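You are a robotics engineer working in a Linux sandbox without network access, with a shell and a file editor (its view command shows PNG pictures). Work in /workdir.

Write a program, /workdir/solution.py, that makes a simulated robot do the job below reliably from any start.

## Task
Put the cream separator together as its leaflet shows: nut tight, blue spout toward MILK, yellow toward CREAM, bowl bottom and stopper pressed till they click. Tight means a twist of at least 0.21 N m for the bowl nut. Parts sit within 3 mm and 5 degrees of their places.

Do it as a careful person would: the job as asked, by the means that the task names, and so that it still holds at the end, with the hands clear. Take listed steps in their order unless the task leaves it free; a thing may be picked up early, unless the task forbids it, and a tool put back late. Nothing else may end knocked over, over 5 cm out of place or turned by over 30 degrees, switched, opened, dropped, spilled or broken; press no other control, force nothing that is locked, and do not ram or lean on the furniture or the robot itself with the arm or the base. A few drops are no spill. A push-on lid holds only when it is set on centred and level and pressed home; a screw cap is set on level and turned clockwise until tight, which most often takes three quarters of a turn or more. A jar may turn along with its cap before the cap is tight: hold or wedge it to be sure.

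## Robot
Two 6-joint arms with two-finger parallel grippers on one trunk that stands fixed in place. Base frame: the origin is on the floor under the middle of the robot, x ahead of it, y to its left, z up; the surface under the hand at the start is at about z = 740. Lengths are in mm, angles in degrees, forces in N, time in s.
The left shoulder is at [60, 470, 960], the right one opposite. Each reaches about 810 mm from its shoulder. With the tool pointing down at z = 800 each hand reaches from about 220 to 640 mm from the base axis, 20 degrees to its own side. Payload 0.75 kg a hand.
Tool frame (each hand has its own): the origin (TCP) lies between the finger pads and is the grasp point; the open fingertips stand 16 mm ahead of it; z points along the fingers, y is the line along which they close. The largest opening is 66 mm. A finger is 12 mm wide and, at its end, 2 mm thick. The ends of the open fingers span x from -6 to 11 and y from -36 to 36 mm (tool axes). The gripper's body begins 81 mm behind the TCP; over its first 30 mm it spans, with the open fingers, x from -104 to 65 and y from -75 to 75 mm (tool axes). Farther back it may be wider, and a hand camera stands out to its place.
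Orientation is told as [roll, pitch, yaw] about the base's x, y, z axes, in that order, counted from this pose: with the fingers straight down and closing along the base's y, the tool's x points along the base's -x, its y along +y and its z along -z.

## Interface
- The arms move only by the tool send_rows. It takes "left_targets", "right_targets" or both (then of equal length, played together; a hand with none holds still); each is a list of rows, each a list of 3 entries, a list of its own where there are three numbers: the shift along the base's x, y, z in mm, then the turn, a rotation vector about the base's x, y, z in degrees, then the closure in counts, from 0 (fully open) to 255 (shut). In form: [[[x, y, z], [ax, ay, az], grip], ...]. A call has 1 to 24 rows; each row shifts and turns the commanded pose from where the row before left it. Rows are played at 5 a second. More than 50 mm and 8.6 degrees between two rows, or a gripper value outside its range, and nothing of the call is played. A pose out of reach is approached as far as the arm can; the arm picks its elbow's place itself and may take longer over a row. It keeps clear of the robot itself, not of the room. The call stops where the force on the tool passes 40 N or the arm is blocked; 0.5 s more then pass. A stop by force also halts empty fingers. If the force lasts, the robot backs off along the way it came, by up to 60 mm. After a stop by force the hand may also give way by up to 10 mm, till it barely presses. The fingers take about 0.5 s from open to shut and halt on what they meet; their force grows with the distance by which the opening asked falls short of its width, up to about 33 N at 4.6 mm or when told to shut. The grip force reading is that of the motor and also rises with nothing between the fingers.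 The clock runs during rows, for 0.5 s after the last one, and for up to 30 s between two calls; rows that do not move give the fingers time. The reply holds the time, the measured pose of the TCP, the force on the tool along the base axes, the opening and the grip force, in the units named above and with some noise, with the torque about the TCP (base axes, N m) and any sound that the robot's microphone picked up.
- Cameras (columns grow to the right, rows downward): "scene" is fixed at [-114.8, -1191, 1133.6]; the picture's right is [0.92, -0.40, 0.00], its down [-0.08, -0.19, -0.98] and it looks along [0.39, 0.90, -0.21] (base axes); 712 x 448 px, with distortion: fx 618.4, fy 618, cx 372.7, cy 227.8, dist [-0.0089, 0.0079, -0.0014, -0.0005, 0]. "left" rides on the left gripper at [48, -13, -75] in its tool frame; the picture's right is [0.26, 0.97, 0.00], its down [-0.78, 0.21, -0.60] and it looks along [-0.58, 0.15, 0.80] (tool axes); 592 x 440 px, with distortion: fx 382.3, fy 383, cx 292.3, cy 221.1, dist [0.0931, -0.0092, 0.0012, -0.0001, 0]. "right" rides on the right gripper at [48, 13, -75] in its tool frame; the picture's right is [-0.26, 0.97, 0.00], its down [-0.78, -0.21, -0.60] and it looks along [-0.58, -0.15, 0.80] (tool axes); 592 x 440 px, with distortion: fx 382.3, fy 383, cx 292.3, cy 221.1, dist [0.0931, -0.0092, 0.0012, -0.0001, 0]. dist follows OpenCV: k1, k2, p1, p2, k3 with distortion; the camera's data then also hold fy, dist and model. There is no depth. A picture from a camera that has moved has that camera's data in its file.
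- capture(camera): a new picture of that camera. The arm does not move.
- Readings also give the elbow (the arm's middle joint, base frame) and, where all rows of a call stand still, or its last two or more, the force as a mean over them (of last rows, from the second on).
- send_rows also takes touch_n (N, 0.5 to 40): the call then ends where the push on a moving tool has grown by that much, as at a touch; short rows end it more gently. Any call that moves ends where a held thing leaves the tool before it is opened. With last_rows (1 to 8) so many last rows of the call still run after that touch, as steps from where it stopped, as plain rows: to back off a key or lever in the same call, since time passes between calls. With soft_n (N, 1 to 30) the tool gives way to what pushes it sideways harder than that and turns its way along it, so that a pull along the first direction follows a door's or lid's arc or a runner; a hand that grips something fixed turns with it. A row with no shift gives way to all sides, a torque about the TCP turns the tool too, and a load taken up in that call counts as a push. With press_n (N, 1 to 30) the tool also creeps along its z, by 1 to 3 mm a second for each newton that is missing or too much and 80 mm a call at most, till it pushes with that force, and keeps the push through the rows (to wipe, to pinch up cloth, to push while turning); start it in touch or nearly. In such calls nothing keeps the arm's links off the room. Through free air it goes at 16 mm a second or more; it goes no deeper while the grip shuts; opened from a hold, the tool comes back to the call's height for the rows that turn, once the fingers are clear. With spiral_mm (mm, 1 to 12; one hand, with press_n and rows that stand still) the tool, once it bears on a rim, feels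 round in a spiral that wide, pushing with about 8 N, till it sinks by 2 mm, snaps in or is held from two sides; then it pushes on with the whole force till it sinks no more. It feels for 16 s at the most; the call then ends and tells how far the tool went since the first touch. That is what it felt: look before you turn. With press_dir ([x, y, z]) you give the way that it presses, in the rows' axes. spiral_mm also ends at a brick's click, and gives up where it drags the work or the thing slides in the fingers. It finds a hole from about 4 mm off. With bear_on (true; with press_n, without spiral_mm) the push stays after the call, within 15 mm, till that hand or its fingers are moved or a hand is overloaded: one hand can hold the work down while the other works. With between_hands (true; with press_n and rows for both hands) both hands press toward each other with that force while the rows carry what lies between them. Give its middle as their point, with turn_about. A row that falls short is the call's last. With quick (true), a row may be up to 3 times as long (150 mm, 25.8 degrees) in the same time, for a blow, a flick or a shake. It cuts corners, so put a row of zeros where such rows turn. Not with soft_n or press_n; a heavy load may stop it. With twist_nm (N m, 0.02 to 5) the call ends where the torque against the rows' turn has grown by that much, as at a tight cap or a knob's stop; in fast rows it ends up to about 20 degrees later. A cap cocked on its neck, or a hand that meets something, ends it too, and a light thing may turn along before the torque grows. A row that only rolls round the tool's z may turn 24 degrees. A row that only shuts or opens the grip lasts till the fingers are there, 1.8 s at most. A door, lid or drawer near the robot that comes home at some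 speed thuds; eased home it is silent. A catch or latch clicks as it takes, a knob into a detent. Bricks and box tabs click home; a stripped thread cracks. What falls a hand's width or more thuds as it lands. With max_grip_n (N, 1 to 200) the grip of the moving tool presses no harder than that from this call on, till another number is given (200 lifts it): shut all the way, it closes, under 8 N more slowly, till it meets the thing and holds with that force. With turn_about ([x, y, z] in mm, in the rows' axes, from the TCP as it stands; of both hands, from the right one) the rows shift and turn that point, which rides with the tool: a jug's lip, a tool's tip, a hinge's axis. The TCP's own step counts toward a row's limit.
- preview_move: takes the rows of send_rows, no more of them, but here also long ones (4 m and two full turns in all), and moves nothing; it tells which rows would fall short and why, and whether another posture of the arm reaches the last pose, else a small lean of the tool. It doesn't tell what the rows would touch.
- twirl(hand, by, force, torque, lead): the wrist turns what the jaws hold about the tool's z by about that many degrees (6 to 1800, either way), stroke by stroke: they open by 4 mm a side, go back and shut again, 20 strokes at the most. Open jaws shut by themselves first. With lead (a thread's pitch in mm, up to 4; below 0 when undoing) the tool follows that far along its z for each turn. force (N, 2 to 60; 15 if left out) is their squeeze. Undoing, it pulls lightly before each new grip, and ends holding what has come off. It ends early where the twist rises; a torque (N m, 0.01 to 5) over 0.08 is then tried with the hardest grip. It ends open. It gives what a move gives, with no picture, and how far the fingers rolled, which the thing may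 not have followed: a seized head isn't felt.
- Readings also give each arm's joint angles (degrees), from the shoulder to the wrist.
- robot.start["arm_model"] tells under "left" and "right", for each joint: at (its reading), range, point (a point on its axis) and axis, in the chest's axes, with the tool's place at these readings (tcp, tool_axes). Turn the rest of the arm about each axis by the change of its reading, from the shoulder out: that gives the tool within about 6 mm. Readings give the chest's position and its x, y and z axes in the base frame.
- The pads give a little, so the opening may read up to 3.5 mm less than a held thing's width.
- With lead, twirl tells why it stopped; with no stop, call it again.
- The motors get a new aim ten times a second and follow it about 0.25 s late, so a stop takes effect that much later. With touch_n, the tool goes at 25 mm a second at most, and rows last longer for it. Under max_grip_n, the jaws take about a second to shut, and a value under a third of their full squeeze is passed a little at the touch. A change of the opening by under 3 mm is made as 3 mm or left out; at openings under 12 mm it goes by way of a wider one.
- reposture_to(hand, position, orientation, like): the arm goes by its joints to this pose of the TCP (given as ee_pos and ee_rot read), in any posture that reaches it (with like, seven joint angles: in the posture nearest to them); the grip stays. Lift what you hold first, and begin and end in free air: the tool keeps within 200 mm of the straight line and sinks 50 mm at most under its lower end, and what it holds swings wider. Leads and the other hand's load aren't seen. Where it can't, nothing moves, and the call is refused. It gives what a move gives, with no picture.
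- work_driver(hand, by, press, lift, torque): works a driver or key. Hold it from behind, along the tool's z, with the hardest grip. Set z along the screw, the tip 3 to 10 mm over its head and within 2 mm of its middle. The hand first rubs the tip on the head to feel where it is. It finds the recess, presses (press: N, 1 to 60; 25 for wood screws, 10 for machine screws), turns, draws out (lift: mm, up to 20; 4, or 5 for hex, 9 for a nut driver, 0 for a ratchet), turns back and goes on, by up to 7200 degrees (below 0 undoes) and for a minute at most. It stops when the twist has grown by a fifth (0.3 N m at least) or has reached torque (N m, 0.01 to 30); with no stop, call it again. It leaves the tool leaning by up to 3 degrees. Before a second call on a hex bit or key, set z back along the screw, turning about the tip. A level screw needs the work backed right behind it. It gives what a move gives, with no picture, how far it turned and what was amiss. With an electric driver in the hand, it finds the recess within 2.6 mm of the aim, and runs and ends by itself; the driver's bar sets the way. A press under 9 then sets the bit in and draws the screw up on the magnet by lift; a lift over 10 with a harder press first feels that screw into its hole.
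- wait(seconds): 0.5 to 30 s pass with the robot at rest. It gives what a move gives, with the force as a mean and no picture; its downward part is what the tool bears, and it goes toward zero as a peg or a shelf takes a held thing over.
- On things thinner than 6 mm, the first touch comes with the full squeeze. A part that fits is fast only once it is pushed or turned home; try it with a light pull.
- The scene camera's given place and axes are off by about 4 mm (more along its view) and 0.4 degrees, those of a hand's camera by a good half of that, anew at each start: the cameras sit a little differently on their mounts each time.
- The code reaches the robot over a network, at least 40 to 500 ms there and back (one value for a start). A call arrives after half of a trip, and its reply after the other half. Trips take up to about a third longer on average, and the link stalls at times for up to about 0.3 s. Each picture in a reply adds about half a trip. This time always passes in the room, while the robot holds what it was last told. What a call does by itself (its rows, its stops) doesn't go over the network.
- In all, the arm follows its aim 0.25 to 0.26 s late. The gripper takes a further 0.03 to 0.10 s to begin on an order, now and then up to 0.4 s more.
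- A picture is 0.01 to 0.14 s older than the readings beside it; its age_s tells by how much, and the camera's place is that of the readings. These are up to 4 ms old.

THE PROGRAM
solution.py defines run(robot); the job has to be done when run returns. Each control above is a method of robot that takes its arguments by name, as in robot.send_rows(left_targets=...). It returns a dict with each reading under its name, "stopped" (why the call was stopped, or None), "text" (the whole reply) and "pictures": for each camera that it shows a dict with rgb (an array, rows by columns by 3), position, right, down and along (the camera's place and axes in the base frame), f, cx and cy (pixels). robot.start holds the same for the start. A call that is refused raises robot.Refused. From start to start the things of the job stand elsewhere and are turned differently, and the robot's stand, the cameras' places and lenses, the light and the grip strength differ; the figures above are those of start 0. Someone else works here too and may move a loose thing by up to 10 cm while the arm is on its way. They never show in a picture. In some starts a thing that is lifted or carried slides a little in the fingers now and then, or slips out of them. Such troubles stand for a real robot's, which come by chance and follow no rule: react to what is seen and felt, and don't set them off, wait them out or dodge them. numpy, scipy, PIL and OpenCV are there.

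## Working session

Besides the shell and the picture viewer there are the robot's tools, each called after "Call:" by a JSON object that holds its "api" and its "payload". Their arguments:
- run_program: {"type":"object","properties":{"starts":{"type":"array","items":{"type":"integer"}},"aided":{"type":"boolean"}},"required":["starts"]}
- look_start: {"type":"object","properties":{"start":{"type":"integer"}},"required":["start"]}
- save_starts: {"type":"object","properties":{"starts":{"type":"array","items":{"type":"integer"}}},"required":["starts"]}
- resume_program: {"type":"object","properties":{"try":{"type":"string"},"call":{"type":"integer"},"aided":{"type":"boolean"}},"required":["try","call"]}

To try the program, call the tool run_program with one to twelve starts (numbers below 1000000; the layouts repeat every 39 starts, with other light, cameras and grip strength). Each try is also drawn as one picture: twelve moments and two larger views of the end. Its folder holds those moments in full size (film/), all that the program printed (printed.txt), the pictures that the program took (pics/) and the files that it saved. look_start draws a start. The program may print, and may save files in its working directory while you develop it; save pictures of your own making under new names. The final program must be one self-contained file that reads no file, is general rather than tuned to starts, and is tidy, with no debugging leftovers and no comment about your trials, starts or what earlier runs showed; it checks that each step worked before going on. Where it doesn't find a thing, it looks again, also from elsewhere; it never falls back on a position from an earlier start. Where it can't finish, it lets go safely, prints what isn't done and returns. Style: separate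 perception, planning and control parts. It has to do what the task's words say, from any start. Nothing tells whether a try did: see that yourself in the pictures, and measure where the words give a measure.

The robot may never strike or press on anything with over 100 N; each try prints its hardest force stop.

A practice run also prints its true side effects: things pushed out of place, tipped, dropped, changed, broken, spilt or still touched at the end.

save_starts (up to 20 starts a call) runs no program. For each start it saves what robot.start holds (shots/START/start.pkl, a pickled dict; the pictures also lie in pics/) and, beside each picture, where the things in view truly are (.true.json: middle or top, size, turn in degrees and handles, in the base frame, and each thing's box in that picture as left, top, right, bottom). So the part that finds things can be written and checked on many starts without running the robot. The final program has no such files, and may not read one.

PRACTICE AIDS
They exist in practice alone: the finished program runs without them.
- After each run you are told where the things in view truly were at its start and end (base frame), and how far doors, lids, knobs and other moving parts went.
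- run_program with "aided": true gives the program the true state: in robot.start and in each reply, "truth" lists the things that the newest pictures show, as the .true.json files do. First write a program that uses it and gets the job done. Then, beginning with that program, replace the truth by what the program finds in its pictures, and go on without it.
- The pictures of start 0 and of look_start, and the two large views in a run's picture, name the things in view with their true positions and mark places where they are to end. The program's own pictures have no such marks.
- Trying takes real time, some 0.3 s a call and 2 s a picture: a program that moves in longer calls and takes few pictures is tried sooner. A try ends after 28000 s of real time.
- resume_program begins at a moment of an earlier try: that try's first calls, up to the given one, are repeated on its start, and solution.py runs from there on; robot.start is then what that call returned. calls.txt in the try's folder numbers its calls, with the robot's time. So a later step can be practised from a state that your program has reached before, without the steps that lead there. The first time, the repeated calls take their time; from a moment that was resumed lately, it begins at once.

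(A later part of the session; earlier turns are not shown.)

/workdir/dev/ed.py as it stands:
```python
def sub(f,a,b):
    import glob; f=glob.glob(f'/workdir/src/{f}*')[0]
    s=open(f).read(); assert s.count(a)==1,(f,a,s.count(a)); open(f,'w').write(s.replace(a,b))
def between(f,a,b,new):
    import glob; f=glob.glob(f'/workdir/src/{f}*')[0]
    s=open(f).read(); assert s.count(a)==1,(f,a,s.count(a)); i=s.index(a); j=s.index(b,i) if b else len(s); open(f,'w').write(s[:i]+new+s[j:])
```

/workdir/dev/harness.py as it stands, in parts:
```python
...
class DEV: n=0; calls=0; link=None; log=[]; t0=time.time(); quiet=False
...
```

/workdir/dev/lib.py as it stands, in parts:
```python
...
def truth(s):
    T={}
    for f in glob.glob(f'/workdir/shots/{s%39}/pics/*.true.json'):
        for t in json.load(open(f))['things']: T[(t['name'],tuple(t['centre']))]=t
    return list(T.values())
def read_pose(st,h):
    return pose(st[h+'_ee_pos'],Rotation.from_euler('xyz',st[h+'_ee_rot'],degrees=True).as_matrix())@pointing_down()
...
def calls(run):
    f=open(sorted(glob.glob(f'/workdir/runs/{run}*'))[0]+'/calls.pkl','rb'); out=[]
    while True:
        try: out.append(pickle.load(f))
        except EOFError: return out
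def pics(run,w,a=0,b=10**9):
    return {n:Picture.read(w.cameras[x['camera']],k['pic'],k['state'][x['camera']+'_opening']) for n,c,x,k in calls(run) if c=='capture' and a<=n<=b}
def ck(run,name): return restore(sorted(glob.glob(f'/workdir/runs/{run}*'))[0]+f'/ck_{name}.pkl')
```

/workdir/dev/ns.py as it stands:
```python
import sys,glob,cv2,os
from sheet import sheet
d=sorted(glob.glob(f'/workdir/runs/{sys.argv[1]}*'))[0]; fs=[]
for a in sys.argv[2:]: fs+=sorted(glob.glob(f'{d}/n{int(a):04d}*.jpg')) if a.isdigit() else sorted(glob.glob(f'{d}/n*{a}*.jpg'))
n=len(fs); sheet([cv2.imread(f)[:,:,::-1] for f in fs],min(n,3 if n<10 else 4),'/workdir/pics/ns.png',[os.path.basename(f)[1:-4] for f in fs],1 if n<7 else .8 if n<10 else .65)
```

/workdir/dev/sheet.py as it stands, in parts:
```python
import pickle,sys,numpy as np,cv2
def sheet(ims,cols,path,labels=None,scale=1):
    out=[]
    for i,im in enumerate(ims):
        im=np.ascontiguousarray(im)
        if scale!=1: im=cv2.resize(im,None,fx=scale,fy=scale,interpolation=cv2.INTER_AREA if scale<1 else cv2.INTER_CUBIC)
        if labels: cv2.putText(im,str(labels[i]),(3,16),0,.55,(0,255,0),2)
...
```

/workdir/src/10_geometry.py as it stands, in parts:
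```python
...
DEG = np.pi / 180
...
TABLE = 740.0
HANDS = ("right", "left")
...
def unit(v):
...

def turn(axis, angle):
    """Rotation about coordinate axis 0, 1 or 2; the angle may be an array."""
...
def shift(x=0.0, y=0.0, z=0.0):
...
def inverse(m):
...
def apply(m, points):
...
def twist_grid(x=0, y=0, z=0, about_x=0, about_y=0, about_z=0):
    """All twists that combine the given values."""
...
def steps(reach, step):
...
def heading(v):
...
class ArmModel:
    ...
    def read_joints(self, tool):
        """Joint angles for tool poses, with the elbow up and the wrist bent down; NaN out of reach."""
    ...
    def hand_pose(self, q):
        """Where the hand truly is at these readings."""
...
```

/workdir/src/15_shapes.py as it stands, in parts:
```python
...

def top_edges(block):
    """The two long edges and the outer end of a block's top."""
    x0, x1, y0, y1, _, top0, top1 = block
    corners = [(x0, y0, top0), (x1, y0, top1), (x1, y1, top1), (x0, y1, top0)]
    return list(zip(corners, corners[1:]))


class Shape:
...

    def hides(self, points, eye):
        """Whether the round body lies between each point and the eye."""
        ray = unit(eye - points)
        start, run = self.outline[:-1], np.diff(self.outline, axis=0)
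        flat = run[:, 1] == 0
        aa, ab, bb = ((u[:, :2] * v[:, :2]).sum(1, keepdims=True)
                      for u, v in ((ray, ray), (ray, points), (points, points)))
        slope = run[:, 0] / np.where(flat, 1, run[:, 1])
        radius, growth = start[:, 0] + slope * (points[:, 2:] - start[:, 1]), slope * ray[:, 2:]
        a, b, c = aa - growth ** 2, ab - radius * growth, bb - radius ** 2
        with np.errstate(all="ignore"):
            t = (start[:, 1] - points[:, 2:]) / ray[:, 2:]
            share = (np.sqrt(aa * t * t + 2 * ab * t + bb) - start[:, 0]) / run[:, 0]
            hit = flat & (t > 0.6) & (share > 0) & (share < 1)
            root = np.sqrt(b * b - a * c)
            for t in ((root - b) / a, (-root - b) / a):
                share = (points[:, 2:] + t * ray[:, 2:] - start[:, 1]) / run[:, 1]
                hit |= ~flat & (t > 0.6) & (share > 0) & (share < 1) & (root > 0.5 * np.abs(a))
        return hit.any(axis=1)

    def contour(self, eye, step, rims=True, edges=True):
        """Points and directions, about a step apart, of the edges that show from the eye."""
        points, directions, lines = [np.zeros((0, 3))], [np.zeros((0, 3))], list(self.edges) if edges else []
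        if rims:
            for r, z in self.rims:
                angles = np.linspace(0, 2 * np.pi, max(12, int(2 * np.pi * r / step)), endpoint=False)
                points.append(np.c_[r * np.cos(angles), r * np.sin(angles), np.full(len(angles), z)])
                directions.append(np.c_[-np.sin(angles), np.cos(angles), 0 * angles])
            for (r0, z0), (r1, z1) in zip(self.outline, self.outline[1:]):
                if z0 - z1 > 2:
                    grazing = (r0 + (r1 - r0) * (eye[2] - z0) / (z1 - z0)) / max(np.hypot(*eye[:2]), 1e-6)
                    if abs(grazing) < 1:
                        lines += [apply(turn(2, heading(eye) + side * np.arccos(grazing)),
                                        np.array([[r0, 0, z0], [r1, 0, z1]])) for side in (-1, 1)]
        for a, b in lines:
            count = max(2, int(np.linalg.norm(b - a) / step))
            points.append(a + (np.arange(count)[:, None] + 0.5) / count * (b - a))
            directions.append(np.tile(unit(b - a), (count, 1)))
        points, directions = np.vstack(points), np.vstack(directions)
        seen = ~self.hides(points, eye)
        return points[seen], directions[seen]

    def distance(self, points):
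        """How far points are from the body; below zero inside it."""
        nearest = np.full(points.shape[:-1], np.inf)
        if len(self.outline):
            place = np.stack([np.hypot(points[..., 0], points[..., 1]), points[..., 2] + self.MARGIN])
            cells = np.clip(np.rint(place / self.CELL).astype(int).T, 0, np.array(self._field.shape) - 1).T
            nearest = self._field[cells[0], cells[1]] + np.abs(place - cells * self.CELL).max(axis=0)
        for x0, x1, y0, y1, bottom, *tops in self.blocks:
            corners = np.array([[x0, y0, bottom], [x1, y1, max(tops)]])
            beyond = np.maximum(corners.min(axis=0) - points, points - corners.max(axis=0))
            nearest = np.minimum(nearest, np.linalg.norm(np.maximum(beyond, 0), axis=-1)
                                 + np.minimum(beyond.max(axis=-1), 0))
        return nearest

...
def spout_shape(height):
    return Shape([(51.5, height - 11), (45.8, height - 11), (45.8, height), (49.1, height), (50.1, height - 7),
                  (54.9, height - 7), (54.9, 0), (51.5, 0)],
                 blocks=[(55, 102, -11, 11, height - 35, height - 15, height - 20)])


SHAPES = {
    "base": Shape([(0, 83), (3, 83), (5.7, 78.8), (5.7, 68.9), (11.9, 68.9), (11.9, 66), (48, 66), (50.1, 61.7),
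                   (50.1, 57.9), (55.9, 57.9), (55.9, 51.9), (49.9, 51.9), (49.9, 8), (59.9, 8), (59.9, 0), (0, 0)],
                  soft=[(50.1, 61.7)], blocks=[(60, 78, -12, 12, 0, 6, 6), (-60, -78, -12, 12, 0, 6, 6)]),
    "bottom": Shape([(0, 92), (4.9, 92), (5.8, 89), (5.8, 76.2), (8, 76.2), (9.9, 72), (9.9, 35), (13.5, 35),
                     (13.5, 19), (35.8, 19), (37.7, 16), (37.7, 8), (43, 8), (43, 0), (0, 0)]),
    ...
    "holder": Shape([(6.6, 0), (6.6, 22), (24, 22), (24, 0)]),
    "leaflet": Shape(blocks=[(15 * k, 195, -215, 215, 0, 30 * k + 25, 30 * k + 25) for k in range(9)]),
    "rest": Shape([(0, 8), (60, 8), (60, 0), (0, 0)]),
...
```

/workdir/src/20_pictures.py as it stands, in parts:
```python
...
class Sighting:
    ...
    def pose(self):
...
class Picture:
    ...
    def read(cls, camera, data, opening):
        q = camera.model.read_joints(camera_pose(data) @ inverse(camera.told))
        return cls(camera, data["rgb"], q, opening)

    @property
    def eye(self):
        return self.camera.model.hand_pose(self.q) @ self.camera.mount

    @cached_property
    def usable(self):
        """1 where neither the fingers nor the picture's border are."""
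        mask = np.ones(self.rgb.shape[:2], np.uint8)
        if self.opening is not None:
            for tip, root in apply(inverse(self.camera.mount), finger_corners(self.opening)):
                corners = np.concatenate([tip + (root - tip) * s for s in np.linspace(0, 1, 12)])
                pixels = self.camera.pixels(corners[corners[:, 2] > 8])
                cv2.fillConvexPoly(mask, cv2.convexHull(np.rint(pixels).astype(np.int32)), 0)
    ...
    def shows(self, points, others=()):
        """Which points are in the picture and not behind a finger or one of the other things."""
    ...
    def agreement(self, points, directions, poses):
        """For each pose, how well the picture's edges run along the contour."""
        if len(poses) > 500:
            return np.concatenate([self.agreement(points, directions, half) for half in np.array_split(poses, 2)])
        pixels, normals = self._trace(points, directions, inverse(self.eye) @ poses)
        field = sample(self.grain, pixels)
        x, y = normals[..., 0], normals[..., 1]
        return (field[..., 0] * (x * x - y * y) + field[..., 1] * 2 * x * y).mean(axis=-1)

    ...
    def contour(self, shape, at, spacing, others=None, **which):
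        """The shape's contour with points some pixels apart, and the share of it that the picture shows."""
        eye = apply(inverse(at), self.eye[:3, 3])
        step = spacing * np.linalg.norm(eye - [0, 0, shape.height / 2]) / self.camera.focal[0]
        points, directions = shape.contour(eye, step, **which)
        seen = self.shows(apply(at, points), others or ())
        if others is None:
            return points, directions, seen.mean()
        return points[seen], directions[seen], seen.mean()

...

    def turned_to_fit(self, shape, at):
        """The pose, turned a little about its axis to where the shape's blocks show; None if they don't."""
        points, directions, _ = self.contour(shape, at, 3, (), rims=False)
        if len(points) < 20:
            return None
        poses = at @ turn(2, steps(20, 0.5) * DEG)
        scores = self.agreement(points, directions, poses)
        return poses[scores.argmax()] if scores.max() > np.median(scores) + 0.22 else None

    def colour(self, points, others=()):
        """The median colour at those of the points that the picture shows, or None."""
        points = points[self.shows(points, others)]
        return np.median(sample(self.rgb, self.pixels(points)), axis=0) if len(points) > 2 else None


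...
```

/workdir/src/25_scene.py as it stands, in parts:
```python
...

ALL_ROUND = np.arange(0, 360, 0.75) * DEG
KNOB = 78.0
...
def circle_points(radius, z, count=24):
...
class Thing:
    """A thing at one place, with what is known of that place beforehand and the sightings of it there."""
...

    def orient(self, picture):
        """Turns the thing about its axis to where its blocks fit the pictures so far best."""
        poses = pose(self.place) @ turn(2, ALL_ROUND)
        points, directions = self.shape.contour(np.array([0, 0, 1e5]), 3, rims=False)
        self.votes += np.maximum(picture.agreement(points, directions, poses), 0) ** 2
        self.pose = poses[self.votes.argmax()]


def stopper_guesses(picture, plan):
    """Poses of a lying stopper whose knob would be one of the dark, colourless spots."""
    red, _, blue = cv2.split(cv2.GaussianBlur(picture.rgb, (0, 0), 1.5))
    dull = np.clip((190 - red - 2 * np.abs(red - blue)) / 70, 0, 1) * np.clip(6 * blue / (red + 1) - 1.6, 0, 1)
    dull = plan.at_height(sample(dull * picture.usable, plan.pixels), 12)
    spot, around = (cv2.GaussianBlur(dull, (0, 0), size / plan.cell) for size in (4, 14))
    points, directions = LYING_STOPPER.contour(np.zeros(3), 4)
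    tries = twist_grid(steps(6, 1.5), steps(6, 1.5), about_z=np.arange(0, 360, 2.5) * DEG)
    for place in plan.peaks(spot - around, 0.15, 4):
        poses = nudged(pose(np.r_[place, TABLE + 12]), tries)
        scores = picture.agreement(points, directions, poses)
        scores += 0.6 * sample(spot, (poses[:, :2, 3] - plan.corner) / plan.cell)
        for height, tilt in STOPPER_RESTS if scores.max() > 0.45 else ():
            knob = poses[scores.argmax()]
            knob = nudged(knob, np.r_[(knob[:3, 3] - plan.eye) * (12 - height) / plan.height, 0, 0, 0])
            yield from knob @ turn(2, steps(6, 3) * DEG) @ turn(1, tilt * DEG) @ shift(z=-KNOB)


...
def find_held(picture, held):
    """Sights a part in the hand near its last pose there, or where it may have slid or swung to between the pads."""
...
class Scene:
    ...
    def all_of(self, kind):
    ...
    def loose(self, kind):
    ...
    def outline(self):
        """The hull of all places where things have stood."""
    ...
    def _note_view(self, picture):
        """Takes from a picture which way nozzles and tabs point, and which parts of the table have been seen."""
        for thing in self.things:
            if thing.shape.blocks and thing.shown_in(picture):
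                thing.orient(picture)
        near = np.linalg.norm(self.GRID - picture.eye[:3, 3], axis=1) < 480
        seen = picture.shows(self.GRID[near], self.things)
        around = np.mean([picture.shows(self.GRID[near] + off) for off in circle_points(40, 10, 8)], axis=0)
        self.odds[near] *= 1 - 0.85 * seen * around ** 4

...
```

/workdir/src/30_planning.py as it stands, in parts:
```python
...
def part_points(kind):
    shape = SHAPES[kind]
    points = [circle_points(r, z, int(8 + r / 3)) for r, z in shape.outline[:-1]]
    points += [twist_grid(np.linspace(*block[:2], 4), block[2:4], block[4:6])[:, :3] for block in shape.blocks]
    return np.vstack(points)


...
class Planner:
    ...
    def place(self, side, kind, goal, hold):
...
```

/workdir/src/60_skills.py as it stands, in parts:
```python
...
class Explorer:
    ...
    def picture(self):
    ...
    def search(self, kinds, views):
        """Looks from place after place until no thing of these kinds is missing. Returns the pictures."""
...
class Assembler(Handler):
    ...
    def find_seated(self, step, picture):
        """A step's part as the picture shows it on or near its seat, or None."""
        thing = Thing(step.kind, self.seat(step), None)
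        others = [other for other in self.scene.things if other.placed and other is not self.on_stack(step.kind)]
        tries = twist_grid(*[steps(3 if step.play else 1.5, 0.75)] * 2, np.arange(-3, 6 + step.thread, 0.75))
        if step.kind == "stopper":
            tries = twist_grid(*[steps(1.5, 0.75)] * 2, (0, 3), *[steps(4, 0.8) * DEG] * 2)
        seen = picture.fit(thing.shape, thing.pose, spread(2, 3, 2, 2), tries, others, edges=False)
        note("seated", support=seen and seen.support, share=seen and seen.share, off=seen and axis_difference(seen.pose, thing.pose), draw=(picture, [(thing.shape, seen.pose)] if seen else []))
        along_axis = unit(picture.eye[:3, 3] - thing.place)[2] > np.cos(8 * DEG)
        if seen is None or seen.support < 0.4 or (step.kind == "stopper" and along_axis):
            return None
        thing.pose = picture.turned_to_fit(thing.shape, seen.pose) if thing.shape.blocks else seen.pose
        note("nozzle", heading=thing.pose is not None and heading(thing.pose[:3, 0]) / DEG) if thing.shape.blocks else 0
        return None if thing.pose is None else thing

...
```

View /workdir/pics/ns.png

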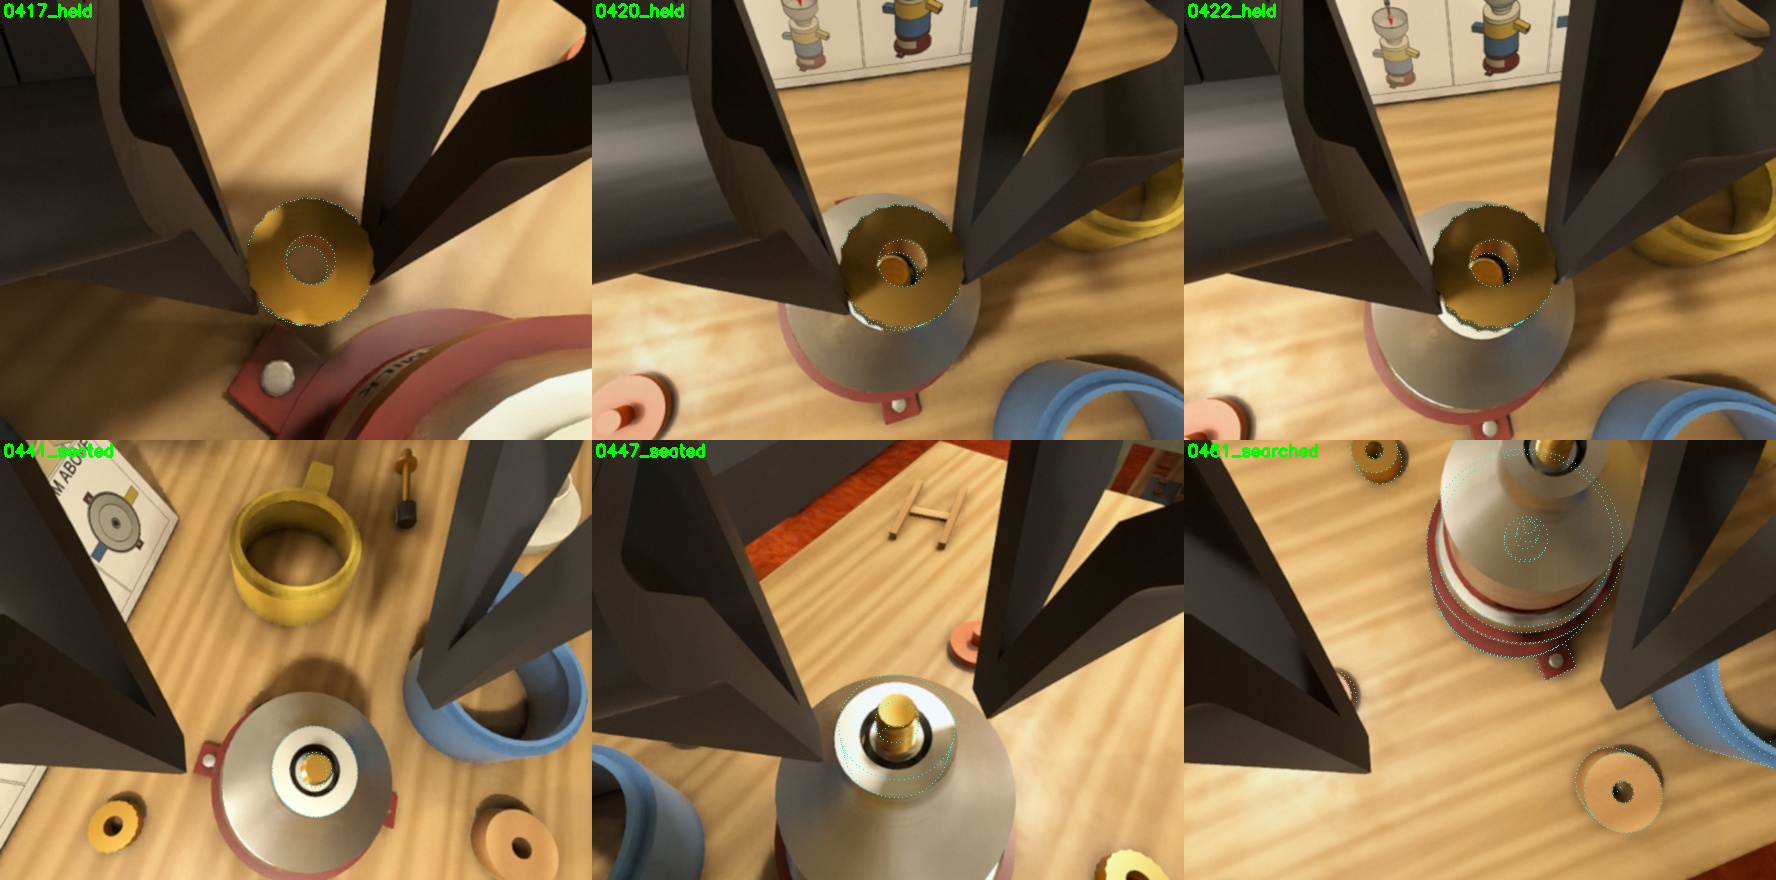

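```bash
cd /workdir; for d in runs/02[2-5]_start*; do awk -v d=$d '/====/{st=$0} /closed/{cl=$1} /left the tool|thud|left the fingers/{print d, st, "closed",cl, substr($0,1,150)}' $d/notes.txt; done; for d in runs/025_start*; do grep -h "held scores" $d/notes.txt | python3 -c "
import sys,re
import numpy as np
for l in sys.stdin:
    m=re.search(r'moved=\[(.*?)\]',l)
    if m:
        v=np.array(m.group(1).split(),float)
        if np.linalg.norm(v[:3])>2.8 or np.linalg.norm(v[3:5])>4: print('$d'[9:],l.strip()[:110])
"; done
```

```text
runs/023_start2 [581] ==== blue spout  closed [592] [595] reply stopped=stopped in row 5 (right hand): the held thing left the tool; the commanded pose is now the measured one
runs/023_start2 [581] ==== blue spout  closed [592] [595] TROUBLE why=the right arm: stopped in row 5 (right hand): the held thing left the tool; the commanded pose is now the measured one
runs/025_start18 [406] ==== bowl nut  closed [415] [436] reply heard=thud
runs/025_start18 [997] ==== stopper  closed [1007] [1010] reply stopped=stopped in row 13 (right hand): the held thing left the tool; the commanded pose is now the measured one
runs/025_start18 [997] ==== stopper  closed [1007] [1010] TROUBLE why=the right arm: stopped in row 13 (right hand): the held thing left the tool; the commanded pose is now the measured one
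runs/025_start3 [1991] ==== yellow spout  closed [2030] [2032] reply stopped=stopped in row 1 (right hand): the held thing left the tool; the commanded pose is now the measured one
runs/025_start3 [1991] ==== yellow spout  closed [2030] [2032] TROUBLE why=the right arm: stopped in row 1 (right hand): the held thing left the tool; the commanded pose is now the measured one
runs/025_start34 [1316] ==== float chamber  closed [1325] [1328] reply stopped=stopped in row 5 (right hand): the held thing left the tool; the commanded pose is now the measured one
runs/025_start34 [1316] ==== float chamber  closed [1325] [1328] TROUBLE why=the right arm: stopped in row 5 (right hand): the held thing left the tool; the commanded pose is now the measured one
runs/025_start8 [211] ==== second steel disc  closed [222] [225] reply stopped=stopped in row 11 (left hand): the held thing left the tool; the commanded pose is now the measured one
runs/025_start8 [211] ==== second steel disc  closed [222] [225] TROUBLE why=the left arm: stopped in row 11 (left hand): the held thing left the tool; the commanded pose is now the measured one
start1 [101] held scores=[0.7  0.66] moved=[ 0.35 -0.01 -2.8   0.52 -0.12 -0.  ]
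start18 [417] held scores=[0.46 0.43] moved=[-1.85  1.86 -1.82  2.38  0.78 -0.02]
start18 [420] held scores=[0.38 0.37] moved=[-1.31  0.31 -3.43  1.85  3.6  -0.03]
start18 [476] held scores=[0.61 0.29] moved=[ 2.87 -1.45  0.64 -1.16  0.19 -0.  ]
start22 [73] held scores=[0.6  0.29] moved=[ 2.65 -1.94 -2.81 -0.69  0.38 -0.  ]
start22 [592] held scores=[0.41 0.66] moved=[ 1.65  2.66  1.7   2.71  0.08 -0.01]
start22 [629] held scores=[0.42 0.69] moved=[ 1.17  1.88  1.79  2.36 -0.04 -0.01]
start25 [45] held scores=[0.45 0.45] moved=[-0.28  0.26  1.1   2.86 -3.83 -0.02]
start25 [112] held scores=[0.7  0.67] moved=[-1.76 -2.06 -0.83  0.85  0.08 -0.  ]
start3 [144] held scores=[0.62 0.44] moved=[ 1.48 -0.94 -2.95 -0.   -1.76  0.01]
start3 [377] held scores=[0.71 0.68] moved=[-0.13  2.93 -1.03  0.69  0.04 -0.  ]
start3 [2054] held scores=[0.69 0.66] moved=[ 1.54  2.27  1.75  2.39  0.13 -0.  ]
start8 [39] held scores=[0.45 0.65] moved=[ 1.03  0.89 -2.48  0.08  0.26  1.13]
start8 [191] held scores=[0.82 0.31] moved=[ 2.51  0.43  2.38  0.05 -0.68  0.  ]
start8 [419] held scores=[0.76 0.33] moved=[-0.65  2.6  -1.41  1.09  0.94  0.  ]awk: fatal: cannot open file `runs/024_start2/notes.txt' for reading: No such file or directory
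```

```bash
cd /workdir/dev; export OMP_NUM_THREADS=1; cat > t31.py <<'E'
from lib import *
for run,ckn,side,a,b in (('023_start2','step9','right',592,595),('025_start18','step13','right',1007,1010),('025_start3','step10','right',2030,2032),('025_start34','step11','right',1325,1328),('025_start8','step3','left',222,225)):
    w=ck(run,ckn); m=w.cameras[side].model; print(run)
    for n,c,x,k in calls(run):
        if a<=n<=b+1 and c!='capture':
            h=m.hand_pose(m.read_joints(read_pose(k,side)))
            print('  ',n,k['time_s'],h[:3,3]-[0,0,TABLE],len(x.get(side+'_targets',[])),k[side+'_opening'],k.get('heard'))
E
python t31.py; cd ..; python dev/ns.py 025_start8 $(ls runs/025_start8 | grep -E '^n02[2-4]' | cut -c2-5 | sort -u | head -9)
```

```text
023_start2
   592 897.1 [ 287.8  -369.71   59.78] 1 3.3 None
   593 898.0 [ 287.23 -370.51   84.78] 1 3.3 None
   595 900.6 [ 323.03 -322.85  135.58] 24 0.0 None
   596 901.5 [ 323.03 -322.76  135.68] 1 0.0 None
025_start18
   1007 1204.1 [ 375.62 -377.11    5.77] 1 18.5 None
   1008 1205.5 [ 375.24 -378.16   32.12] 4 18.5 None
   1010 1212.3 [ 498.41 -310.54  239.95] 24 0.0 None
   1011 1213.0 [ 498.93 -310.12  240.46] 1 0.0 None
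025_start3
   2030 2264.7 [ 419.18 -151.57  162.32] 1 3.2 None
   2031 2266.1 [ 419.66 -152.    180.99] 4 0.0 None
   2032 2266.7 [ 419.79 -151.99  181.39] 4 0.0 None
   2033 2267.6 [ 419.9  -151.9   181.99] 1 0.0 None
025_start34
   1325 1442.8 [ 401.56 -498.69   19.81] 1 55.8 None
   1326 1444.1 [ 403.65 -498.91   44.69] 4 55.8 None
   1328 1447.6 [ 502.14 -436.04  121.44] 19 0.0 None
   1329 1448.4 [ 502.14 -435.83  121.44] 1 0.0 None
025_start8
   222 300.0 [439.42 346.98  14.81] 1 25.4 None
   223 301.5 [439.07 347.6   38.74] 4 25.4 None
   225 305.3 [344.08  43.45  48.36] 11 0.0 None
   226 306.1 [343.87  43.88  47.96] 1 0.0 None
```

View /workdir/runs/025_start8/film.png

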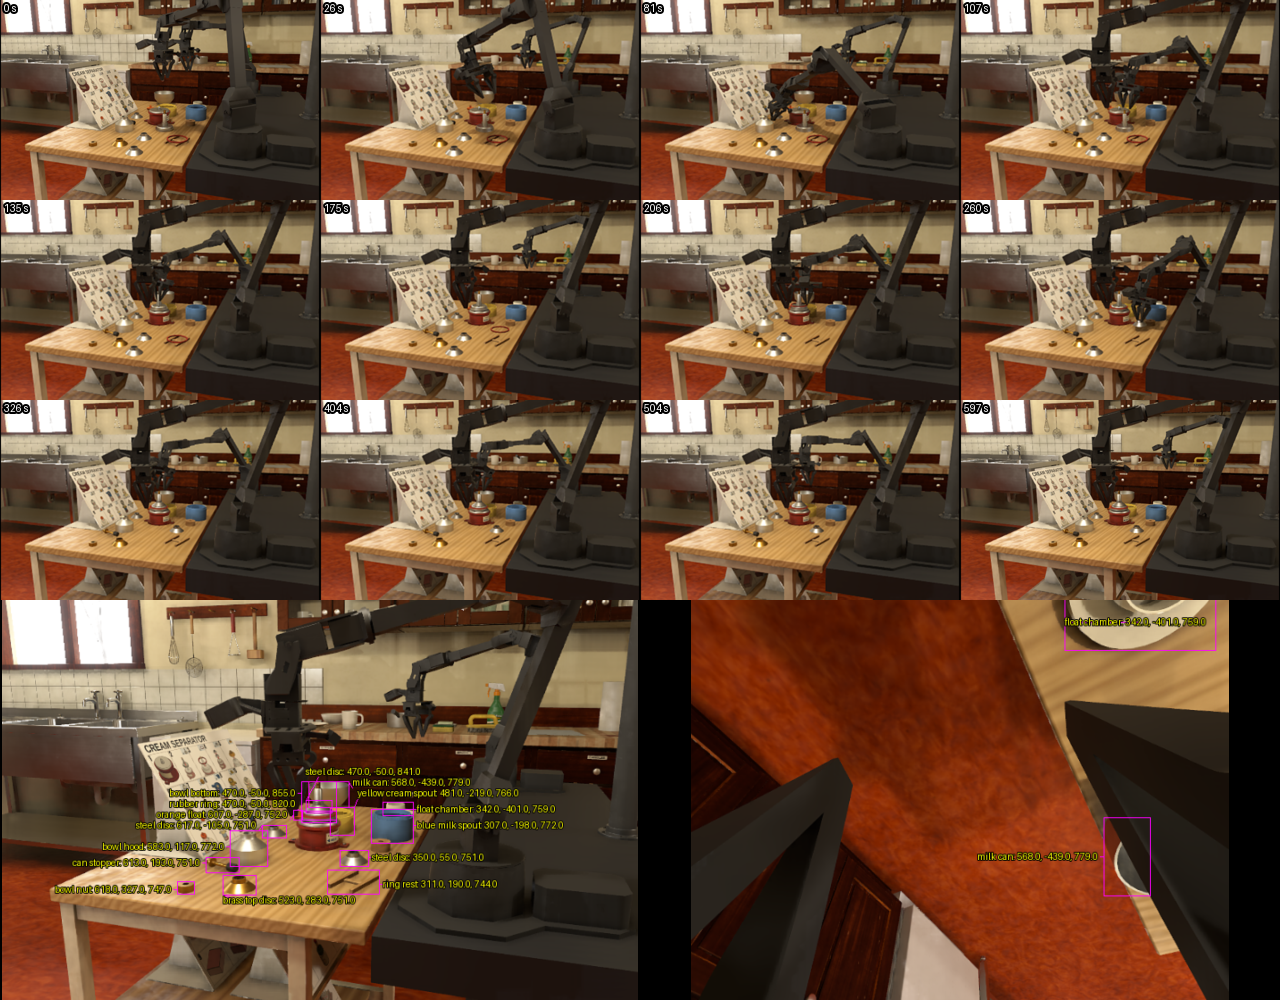

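```bash
cd /workdir/dev
cat t28.py t29.py t30.py; ls -la /tmp/noz.pkl
```

```text
from lib import *
import warnings; warnings.simplefilter('ignore')
data=[]
for s in (1,3,8,13,18,22,25,34):
    run=f'025_start{s}'; 
    if s==1: run='025_start1'
    w=ck(run,'step1'); P=pics(run,w,0,420)
    T={t['name']:t for t in truth(s)}
    for kind,name in (('blue','blue milk spout'),('yellow','yellow cream spout')):
        y=w.scene.all_of(kind)[0]
        t=T[name]; print(s,kind,heading(y.pose[:3,0])/DEG,{k:v for k,v in t.items() if k in('turn','yaw','turned','turn_deg')} or t, w.milk/DEG)
        for n,p in P.items():
            c=apply(y.pose,np.array([[80.,0,30],[102,10,30],[102,-10,30]]))
            if p.shows(c,[o for o in w.scene.things if o is not y]).all() and not y.shape.hides(apply(inverse(y.pose),c),apply(inverse(y.pose),p.eye[:3,3])).any():
                e=apply(inverse(y.pose),p.eye[:3,3])-[80,0,30]
                data.append((s,kind,n,y.pose,e,p.eye,p.rgb.astype(np.uint8),p.camera.focal,p.camera.centre,p.camera.distortion,p.usable.astype(np.uint8)))
pickle.dump(data,open('/tmp/noz.pkl','wb')); print(len(data))
from lib import *
D=pickle.load(open('/tmp/noz.pkl','rb'))
class P(Picture):
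    eye=None; usable=None
def mk(d):
    s,kind,n,at,e,eye,rgb,f,c,dist,us=d
    cam=Camera.__new__(Camera); cam.focal,cam.centre,cam.distortion=f,c,dist
    p=P(cam,rgb,None,None); p.eye=eye; p.usable=us.astype(np.float32); return p
if __name__=='__main__':
    D.sort(key=lambda d:np.linalg.norm(d[4])*(0.3+unit(d[4])[2])); out=[];lab=[]
    for d in D[:12]:
        p=mk(d); at=d[3]; S=5
        im=cv2.resize(d[6],None,fx=S,fy=S,interpolation=cv2.INTER_CUBIC)
        c=(p.pixels(apply(at,np.array([[78.,0,30]])))[0]*S).astype(int)
        im=np.pad(im,((200,200),(200,200),(0,0))); out.append(im[c[1]:c[1]+400,c[0]:c[0]+400][::-1,::-1]); lab.append(f'{d[0]} {d[2]} {d[4].round()}')
    sheet(out,4,'/workdir/pics/a.png',lab,1)
from t29 import *
from scipy.optimize import least_squares
TY={}
for d in D:
    if (d[0],d[1]) not in TY:
        t={t['name']:t for t in truth(d[0])}['blue milk spout' if d[1]=='blue' else 'yellow cream spout']
        TY[d[0],d[1]]=t['yaw']+180*(d[1]=='blue')
MILK={1:.75,3:0,8:0,13:.75,18:-.75,22:-.75,25:0,34:0}
def sil(par,H,eye,step=2):
    xe,ze,sl,hw,hh,rho=par
    F=shift(xe,0,H+ze)@turn(1,sl*DEG)
    e=apply(inverse(F),eye); lo=np.array([-45,-hw+rho,-hh+rho]); hi=np.array([-rho,hw-rho,hh-rho]); X=[];Dd=[];K=[]
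    for ax in range(3):
        d=np.eye(3)[ax]
        for s in(1,-1):
            n=s*unit(np.cross(d,e-(lo+hi)/2))
            for _ in range(2):
                c=np.where(n>0,hi,lo); n=s*unit(np.cross(d,e-c))
            c=np.where(n>0,hi,lo)+rho*n
            if ax and n[0]<0: continue
            for t in np.linspace(0.05,.95,16 if ax==0 else 7):
                p=c.copy(); p[ax]=lo[ax]+t*(hi[ax]-lo[ax]); X.append(p); Dd.append(d)
    return apply(F,np.array(X)),np.array(Dd)@F[:3,:3].T
PS=[mk(d) for d in D]
for kind,H in(('blue',65),('yellow',53)):
  par=np.array([102,-30,7,10.5,10,2.5])
  for win in(5,4,3,3,2.5,2.5,2,2):
    obs=[]
    for d,p in zip(D,PS):
        if d[1]!=kind: continue
        at=pose(d[3][:3,3],turn(2,(TY[d[0],d[1]]+0.5*MILK[d[0]])*DEG)); e=apply(inverse(at),p.eye[:3,3])
        X,Dd=sil(par,H,e); ok=p.shows(apply(at,X))&~SHAPES[kind].hides(X,e)
        px,nr=p._trace(X,Dd,inverse(p.eye)@at); off,cl=p._edges(px,nr,win)
        obs.append((p,at,e,px+off[:,None]*nr,nr,cl*ok,len(X)))
    def res(par):
        r=[]
        for p,at,e,tg,nr,wt,n in obs:
            X,_=sil(par,H,e)
            r.append(((p.pixels(apply(at,X))-tg)*nr).sum(1)*np.sqrt(wt) if len(X)==n else np.zeros(n))
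        return np.concatenate(r)
    o=least_squares(res,par,loss='cauchy',f_scale=.6,diff_step=1e-3); par=o.x
    print(kind,len(obs),par,np.median(np.abs(o.fun[o.fun!=0])))
-rw-r--r-- 1 agent agent 57328705 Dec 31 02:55 /tmp/noz.pkl
```

```bash
cd /workdir; cp -r src /workdir/src_v025; cat > /tmp/e.py <<'E'
exec(open('dev/ed.py').read())
between('15','def top_edges(block):','    def hides(self','''class Box:
    """A box with rounded edges, between two corners in a frame. It stands out from something along its x."""

    def __init__(self, frame, low, high, rounding=0.0):
        self.pose = frame @ pose(np.add(low, high) / 2)
        self.core, self.rounding = np.subtract(high, low) / 2 - rounding, rounding
        self.points = apply(self.pose, twist_grid(steps(1, 0.5), (-1, 1), (-1, 1))[:, :3] * (self.core + rounding))

    def distance(self, points):
        beyond = np.abs(apply(inverse(self.pose), points)) - self.core
        return np.linalg.norm(np.maximum(beyond, 0), axis=-1) + np.minimum(beyond.max(axis=-1), 0) - self.rounding

    def silhouette(self, eye):
        """The lines that bound the box as the eye sees it, without those at its root."""
        eye = apply(inverse(self.pose), eye)
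        for axis, side in itertools.product(np.eye(3), (1, -1)):
            normal = side * np.cross(axis, eye)
            normal = side * unit(np.cross(axis, eye - np.sign(normal) * self.core))
            middle = np.sign(normal) * self.core + self.rounding * normal
            if normal[0] >= 0:
                yield apply(self.pose, np.array([middle - axis * self.core, middle + axis * self.core]))


class Shape:
    """A body of revolution about z, with boxes that stand out from it, or just a set of straight edges.

    The outline runs (radius, height) up the inside and down the outside. Soft corners show no edge in a picture.
    """

    CELL, MARGIN = 0.25, 40.0

    def __init__(self, outline=(), soft=(), boxes=(), edges=()):
        self.outline = np.array(list(outline) + list(outline[:1]), float).reshape(-1, 2)
        self.rims = [corner for corner in outline if corner[0] > 0 and corner not in soft]
        self.boxes, self.edges = list(boxes), np.array(edges, float)
        corners = list(outline) + [(np.hypot(x, y), z) for box in boxes for x, y, z in box.points]
        self.radius, self.height = np.max(corners + [(0, 0)], axis=0)

''')
between('15','    def contour(self, eye, step','        if rims:','''    def contour(self, eye, step, rims=True, boxes=True):
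        """Points and directions, about a step apart, of the edges that show from the eye."""
        points, directions = [np.zeros((0, 3))], [np.zeros((0, 3))]
        lines = list(self.edges) + [line for box in self.boxes if boxes for line in box.silhouette(eye)]
''')
sub('15','count = max(2, int(np.linalg.norm(b - a) / step))','count = int(np.linalg.norm(b - a) / step) + 1')
between('15','        for x0, x1, y0, y1, bottom, *tops','    @cached_property','''        return np.min([nearest] + [box.distance(points) for box in self.boxes], axis=0)

''')
sub('15','blocks=[(55, 102, -11, 11, height - 35, height - 15, height - 20)])','boxes=[Box(shift(102, 0, height - 29.8) @ turn(1, 8 * DEG), (-49, -11, -9), (0, 11, 9), 2.7)])')
sub('15','soft=[(50.1, 61.7)], blocks=[(60, 78, -12, 12, 0, 6, 6), (-60, -78, -12, 12, 0, 6, 6)]),','soft=[(50.1, 61.7)], boxes=[Box(turn(2, a), (59, -12, 0), (78, 12, 6), 0.8) for a in (0, np.pi)]),')
sub('15','Shape(blocks=[(15 * k, 195, -215, 215, 0, 30 * k + 25, 30 * k + 25) for k in range(9)])','Shape(boxes=[Box(turn(1, 26.6 * DEG), (-7, -215, 0), (150, 215, 300))])')
between('20','    def turned_to_fit','    def colour','''    def turn_scores(self, shape, at, angles, others=()):
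        """For each turn of the pose about its axis, how clearly the picture shows the shape's boxes there."""
        scores = []
        for sector in np.array_split(angles, int(np.ptp(angles) / (15 * DEG)) + 1):
            points, directions, _ = self.contour(shape, at @ turn(2, sector.mean()), 3, others, rims=False)
            scores.append(self.agreement(points, directions, at @ turn(2, sector)) * min(len(points) / 30, 1))
        return np.concatenate(scores)

    def turned_to_fit(self, shape, at):
        """The pose, turned a little about its axis to where the shape's boxes show; None if they don't."""
        angles = steps(20, 0.25) * DEG
        scores = self.turn_scores(shape, at, angles)
        return at @ turn(2, angles[scores.argmax()]) if scores.max() > np.median(scores) + 0.22 else None

''')
sub('20','''* 2 * x * y).mean(axis=-1)''','''* 2 * x * y).sum(axis=-1) / max(len(points), 1)''')
sub('20','''        if others is None:
            return points, directions, seen.mean()
        return points[seen], directions[seen], seen.mean()''','''        share = seen.sum() / max(len(seen), 1)
        return (points, directions, share) if others is None else (points[seen], directions[seen], share)''')
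between('25','    def orient(self','\n\ndef stopper_guesses','''    def orient(self, picture, others):
        """Turns the thing about its axis to where its boxes fit the pictures so far best."""
        self.votes += np.maximum(picture.turn_scores(self.shape, pose(self.place), ALL_ROUND, others), 0) ** 2
        self.pose = pose(self.place, turn(2, ALL_ROUND[self.votes.argmax()]))
''')
sub('25','ALL_ROUND = np.arange(0, 360, 0.75) * DEG','ALL_ROUND = np.arange(0, 360, 0.25) * DEG')
sub('25','thing.orient(picture)','thing.orient(picture, [other for other in self.things if other is not thing\n                                       and np.linalg.norm(other.place - thing.place) < 200])')
sub('30','    points += [twist_grid(np.linspace(*block[:2], 4), block[2:4], block[4:6])[:, :3] for block in shape.blocks]\n    return np.vstack(points)','    return np.vstack(points + [box.points for box in shape.boxes])')
E
python /tmp/e.py; sed -i 's/\.blocks/.boxes/g; s/edges=False/boxes=False/g' src/*.py; grep -n "block" src/*.py; sed -n '/def sample/,/^def grain/p' src/20_pictures.py >/dev/null
cat > dev/t32.py <<'E'
from lib import *
out=[]
for s in (1,3,8,13,18,22,25,34):
    run=f'025_start{s}'; w=ck(run,'step0'); n0=DEV.calls; P=pics(run,w,0,n0)
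    T={t['name']:t for t in truth(s)}; row=[]
    for kind,name in (('base',None),('blue','blue milk spout'),('yellow','yellow cream spout')):
        y=w.scene.all_of(kind)[0]; old=heading(y.pose[:3,0])/DEG; y.votes=np.zeros(len(ALL_ROUND)); t0=time.time(); k=0
        for p in P.values():
            if p.shows(apply(y.pose,circle_points(50,50))).mean()>.3: y.orient(p,[o for o in w.scene.things if o is not y and np.linalg.norm(o.place-y.place)<200]); k+=1
        tr=0 if name is None else T[name]['yaw']+180*(kind=='blue'); per=180 if name is None else 360
        f=lambda a:(a-tr+per/2)%per-per/2
        row.append(f'{kind} old {f(old):5.2f} new {f(heading(y.pose[:3,0])/DEG):5.2f} v {y.votes.max():.2f} t {(time.time()-t0)/k:.3f}')
    print(s,' | '.join(row))
E
cd dev; export OMP_NUM_THREADS=1; python t32.py
```

```text
1 base old  0.75 new  0.50 v 0.90 t 0.082 | blue old  0.75 new  0.25 v 0.71 t 0.049 | yellow old  0.25 new  0.75 v 1.12 t 0.047
3 base old  0.00 new  0.00 v 0.73 t 0.082 | blue old  0.75 new  0.00 v 0.72 t 0.047 | yellow old -1.25 new -0.50 v 0.66 t 0.054
8 base old  0.00 new  0.25 v 0.97 t 0.073 | blue old  0.25 new  0.50 v 0.40 t 0.040 | yellow old  0.00 new  0.00 v 1.19 t 0.055
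13 base old  0.75 new  0.50 v 1.01 t 0.081 | blue old  0.50 new  1.25 v 0.74 t 0.049 | yellow old  0.00 new  0.25 v 1.10 t 0.058
18 base old -0.75 new  0.00 v 0.63 t 0.087 | blue old  0.25 new -0.25 v 0.70 t 0.054 | yellow old  0.25 new -0.25 v 1.17 t 0.051
22 base old -0.75 new  0.00 v 0.54 t 0.089 | blue old  0.00 new -0.25 v 0.71 t 0.049 | yellow old -1.00 new -0.50 v 1.10 t 0.050
25 base old  0.00 new -0.25 v 0.69 t 0.077 | blue old  0.75 new  0.25 v 1.45 t 0.050 | yellow old -1.25 new -0.75 v 2.15 t 0.040
34 base old  0.00 new  0.00 v 0.72 t 0.079 | blue old  0.25 new  0.00 v 0.53 t 0.044 | yellow old  0.00 new -0.25 v 1.21 t 0.040
```

```bash
cd /workdir/dev; cat > t33.py <<'E'
from lib import *
import re
for s in (3,13,18,22,34):
  run=f'025_start{s}'; notes=open(f'/workdir/runs/{run}/notes.txt').read(); C=calls(run)
  for kind,k in (('blue',8),('yellow',9)):
    try: w=ck(run,f'step{k}')
    except Exception: continue
    a=DEV.calls; sec=notes.split(f'==== {kind} spout')[1].split('====')[0]
    n=int(re.search(r'\[(\d+)\] closed',sec).group(1)); y=w.scene.loose(kind)[0]
    c=[x for x in C if x[0]==n][0]; side=[h for h in HANDS if h+'_targets' in c[2]][0]; m=w.cameras[side].model
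    hand=m.hand_pose(m.read_joints(read_pose(c[3],side))); 
    if np.linalg.norm(hand[:2,3]-y.place[:2])>60: print(s,kind,'other'); continue
    T={t['name']:t for t in truth(s)}['blue milk spout' if kind=='blue' else 'yellow cream spout']
    inh=inverse(hand)@y.pose
    def ang(inh):
        h=inverse(inh); yy=h[:3,1]*np.sign(h[:2,1]@h[:2,3]); return heading(yy)/DEG, heading(h[:3,3])/DEG
    out=[]
    del C[:0]
    for nn,cc,x,kk in C:
        if cc=='capture' and nn>n and len(out)<3:
            p=Picture.read(w.cameras[x['camera']],kk['pic'],kk['state'][side+'_opening'])
            at=m.hand_pose(p.q)@inh; seen=find_held.__wrapped__(p,None) if 0 else None
            note=lambda *a,**k:0
            seen=find_held(p,Thing(kind,at,None))
            if seen is None: out.append('-'); continue
            sc=p.turn_scores(SHAPES[kind],seen.pose,steps(20,.25)*DEG)
            out.append('(%.1f %.1f s%.2f)'%(*ang(seen.in_hand),sc.max()-np.median(sc)))
    print(s,kind,'tilt %.0f before (%.1f %.1f)'%(np.arccos(-hand[2,2])/DEG,*ang(inh)),*out)
  del C
E
export OMP_NUM_THREADS=1; python t33.py
```

```text
held {'scores': array([0.74, 0.71]), 'moved': array([ 0.53,  1.36,  0.53,  0.04,  0.  , -0.  ])}
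held nozzle {'off': array([ 0.53,  1.36,  0.53,  0.04,  0.  , -0.01])}
held {'scores': array([0.44, 0.65]), 'moved': array([-0.67, -1.63,  1.23, -0.04,  0.  ,  0.  ])}
held nozzle {'off': array([-0.67, -1.63,  1.23, -0.04,  0.  , -0.01])}
held {'scores': array([0.32, 0.33]), 'moved': array([-5.54,  0.76,  1.83,  0.  ,  0.09,  0.  ])}
3 blue tilt 0 before (-0.9 -0.6) (-0.4 -0.7 s0.74) (-0.4 -0.5 s0.75) -
held {'scores': array([0.76, 0.73]), 'moved': array([-1.11,  1.81,  1.61,  0.04, -0.  , -0.  ])}
held nozzle {'off': array([-1.11,  1.81,  1.61,  0.04, -0.  ,  0.03])}
held {'scores': array([0.39, 0.33]), 'moved': array([-1.5 ,  1.22, -2.15,  0.04, -0.01,  0.  ])}
held nozzle {'off': array([-1.5 ,  1.22, -2.15,  0.04, -0.01,  0.07])}
held {'scores': array([0.32, 0.49]), 'moved': array([-3.82,  0.59, -6.1 ,  0.04,  0.05, -0.  ])}
held nozzle {'off': array([-3.82,  0.59, -6.1 ,  0.04,  0.06,  0.09])}
3 yellow tilt 0 before (-0.0 -0.9) (-1.8 -1.1 s0.68) (-3.9 -2.2 s0.28) (-5.4 -4.9 s0.45)
held {'scores': array([0.59, 0.56]), 'moved': array([ 0.79, -4.01,  0.06, -0.01,  0.01,  0.  ])}
held {'scores': array([0.64, 0.41]), 'moved': array([-1.28,  4.3 ,  0.78,  0.02, -0.02, -0.  ])}
held {'scores': array([0.31, 0.28]), 'moved': array([-1.54,  3.18, -1.33, -0.  , -0.01,  0.  ])}
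13 blue tilt 0 before (129.9 129.1) (129.9 133.6 s0.00) (129.8 133.6 s0.01) -
held {'scores': array([0.46, 0.76]), 'moved': array([-0.06,  1.88,  0.9 ,  0.04, -0.01, -0.  ])}
held nozzle {'off': array([-0.06,  1.88,  0.9 ,  0.04, -0.01,  0.01])}
held {'scores': array([0.39, 0.62]), 'moved': array([ 0.27, -2.39,  1.36, -0.04,  0.01, -0.  ])}
held nozzle {'off': array([ 0.27, -2.39,  1.36, -0.04,  0.01,  0.01])}
held {'scores': array([0.24, 0.25]), 'moved': array([ 2.94,  0.38, -4.4 , -0.01, -0.05, -0.  ])}
18 blue tilt 0 before (-0.9 -1.2) (-1.4 -1.0 s0.71) (-1.6 -1.0 s0.72) -
held {'scores': array([0.77, 0.74]), 'moved': array([-0.27,  1.3 ,  1.36,  0.04, -0.01, -0.  ])}
held nozzle {'off': array([-0.27,  1.3 ,  1.36,  0.04, -0.01,  0.02])}
held {'scores': array([0.47, 0.67]), 'moved': array([-0.35,  1.52,  1.41,  0.04, -0.  , -0.  ])}
held nozzle {'off': array([-0.35,  1.52,  1.41,  0.04, -0.  ,  0.02])}
held {'scores': array([0.51, 0.49]), 'moved': array([-2.95,  0.08, -3.37,  0.03,  0.06, -0.  ])}
held nozzle {'off': array([-2.95,  0.08, -3.37,  0.03,  0.06,  0.04])}
18 yellow tilt 0 before (-0.0 -0.5) (-1.1 -0.8 s0.64) (-1.1 -0.8 s0.54) (-2.8 -3.2 s0.37)
22 blue other
held {'scores': array([0.72, 0.69]), 'moved': array([ 1.22,  1.86,  1.82,  0.04, -0.  , -0.  ])}
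held nozzle {'off': array([ 1.22,  1.86,  1.82,  0.04,  0.  , -0.02])}
held {'scores': array([0.43, 0.71]), 'moved': array([ 1.27,  2.13,  2.05,  0.05, -0.  , -0.  ])}
held nozzle {'off': array([ 1.27,  2.13,  2.05,  0.05, -0.  , -0.02])}
held {'scores': array([0.45, 0.61]), 'moved': array([-1.22,  0.08, -3.99,  0.02,  0.06, -0.  ])}
held nozzle {'off': array([-1.22,  0.08, -3.99,  0.02,  0.06,  0.01])}
22 yellow tilt 0 before (-0.2 0.7) (0.8 0.2 s0.60) (0.7 0.2 s0.47) (-0.8 -2.5 s0.34)
held {'scores': array([0.75, 0.72]), 'moved': array([-0.09,  0.93,  1.5 ,  0.04,  0.01, -0.  ])}
held nozzle {'off': array([-0.09,  0.93,  1.5 ,  0.04,  0.01,  0.01])}
held {'scores': array([0.46, 0.63]), 'moved': array([ 0.22, -1.53,  2.26, -0.04,  0.  ,  0.  ])}
held nozzle {'off': array([ 0.22, -1.53,  2.26, -0.04,  0.  ,  0.02])}
held {'scores': array([0.19, 0.22]), 'moved': array([-14.04,  -1.02, -10.19,  -0.02,   0.16,   0.01])}
34 blue tilt 5 before (-1.2 -0.7) (-1.9 -1.5 s0.78) (-2.2 -1.4 s0.73) -
held {'scores': array([0.7 , 0.68]), 'moved': array([ 1.72,  1.39,  1.12,  0.04, -0.  , -0.  ])}
held nozzle {'off': array([ 1.72,  1.39,  1.12,  0.04, -0.  , -0.03])}
held {'scores': array([0.74, 0.72]), 'moved': array([1.62, 1.87, 1.31, 0.04, 0.  , 0.  ])}
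held nozzle {'off': array([ 1.62,  1.87,  1.31,  0.04,  0.  , -0.03])}
held {'scores': array([0.39, 0.5 ]), 'moved': array([ 1.23, -0.92, -5.23,  0.  ,  0.03, -0.  ])}
held nozzle {'off': array([ 1.23, -0.92, -5.23,  0.  ,  0.03, -0.02])}
34 yellow tilt 0 before (-0.1 0.9) (1.4 0.5 s0.64) (1.4 0.4 s0.40) (0.9 -1.4 s0.50)
```

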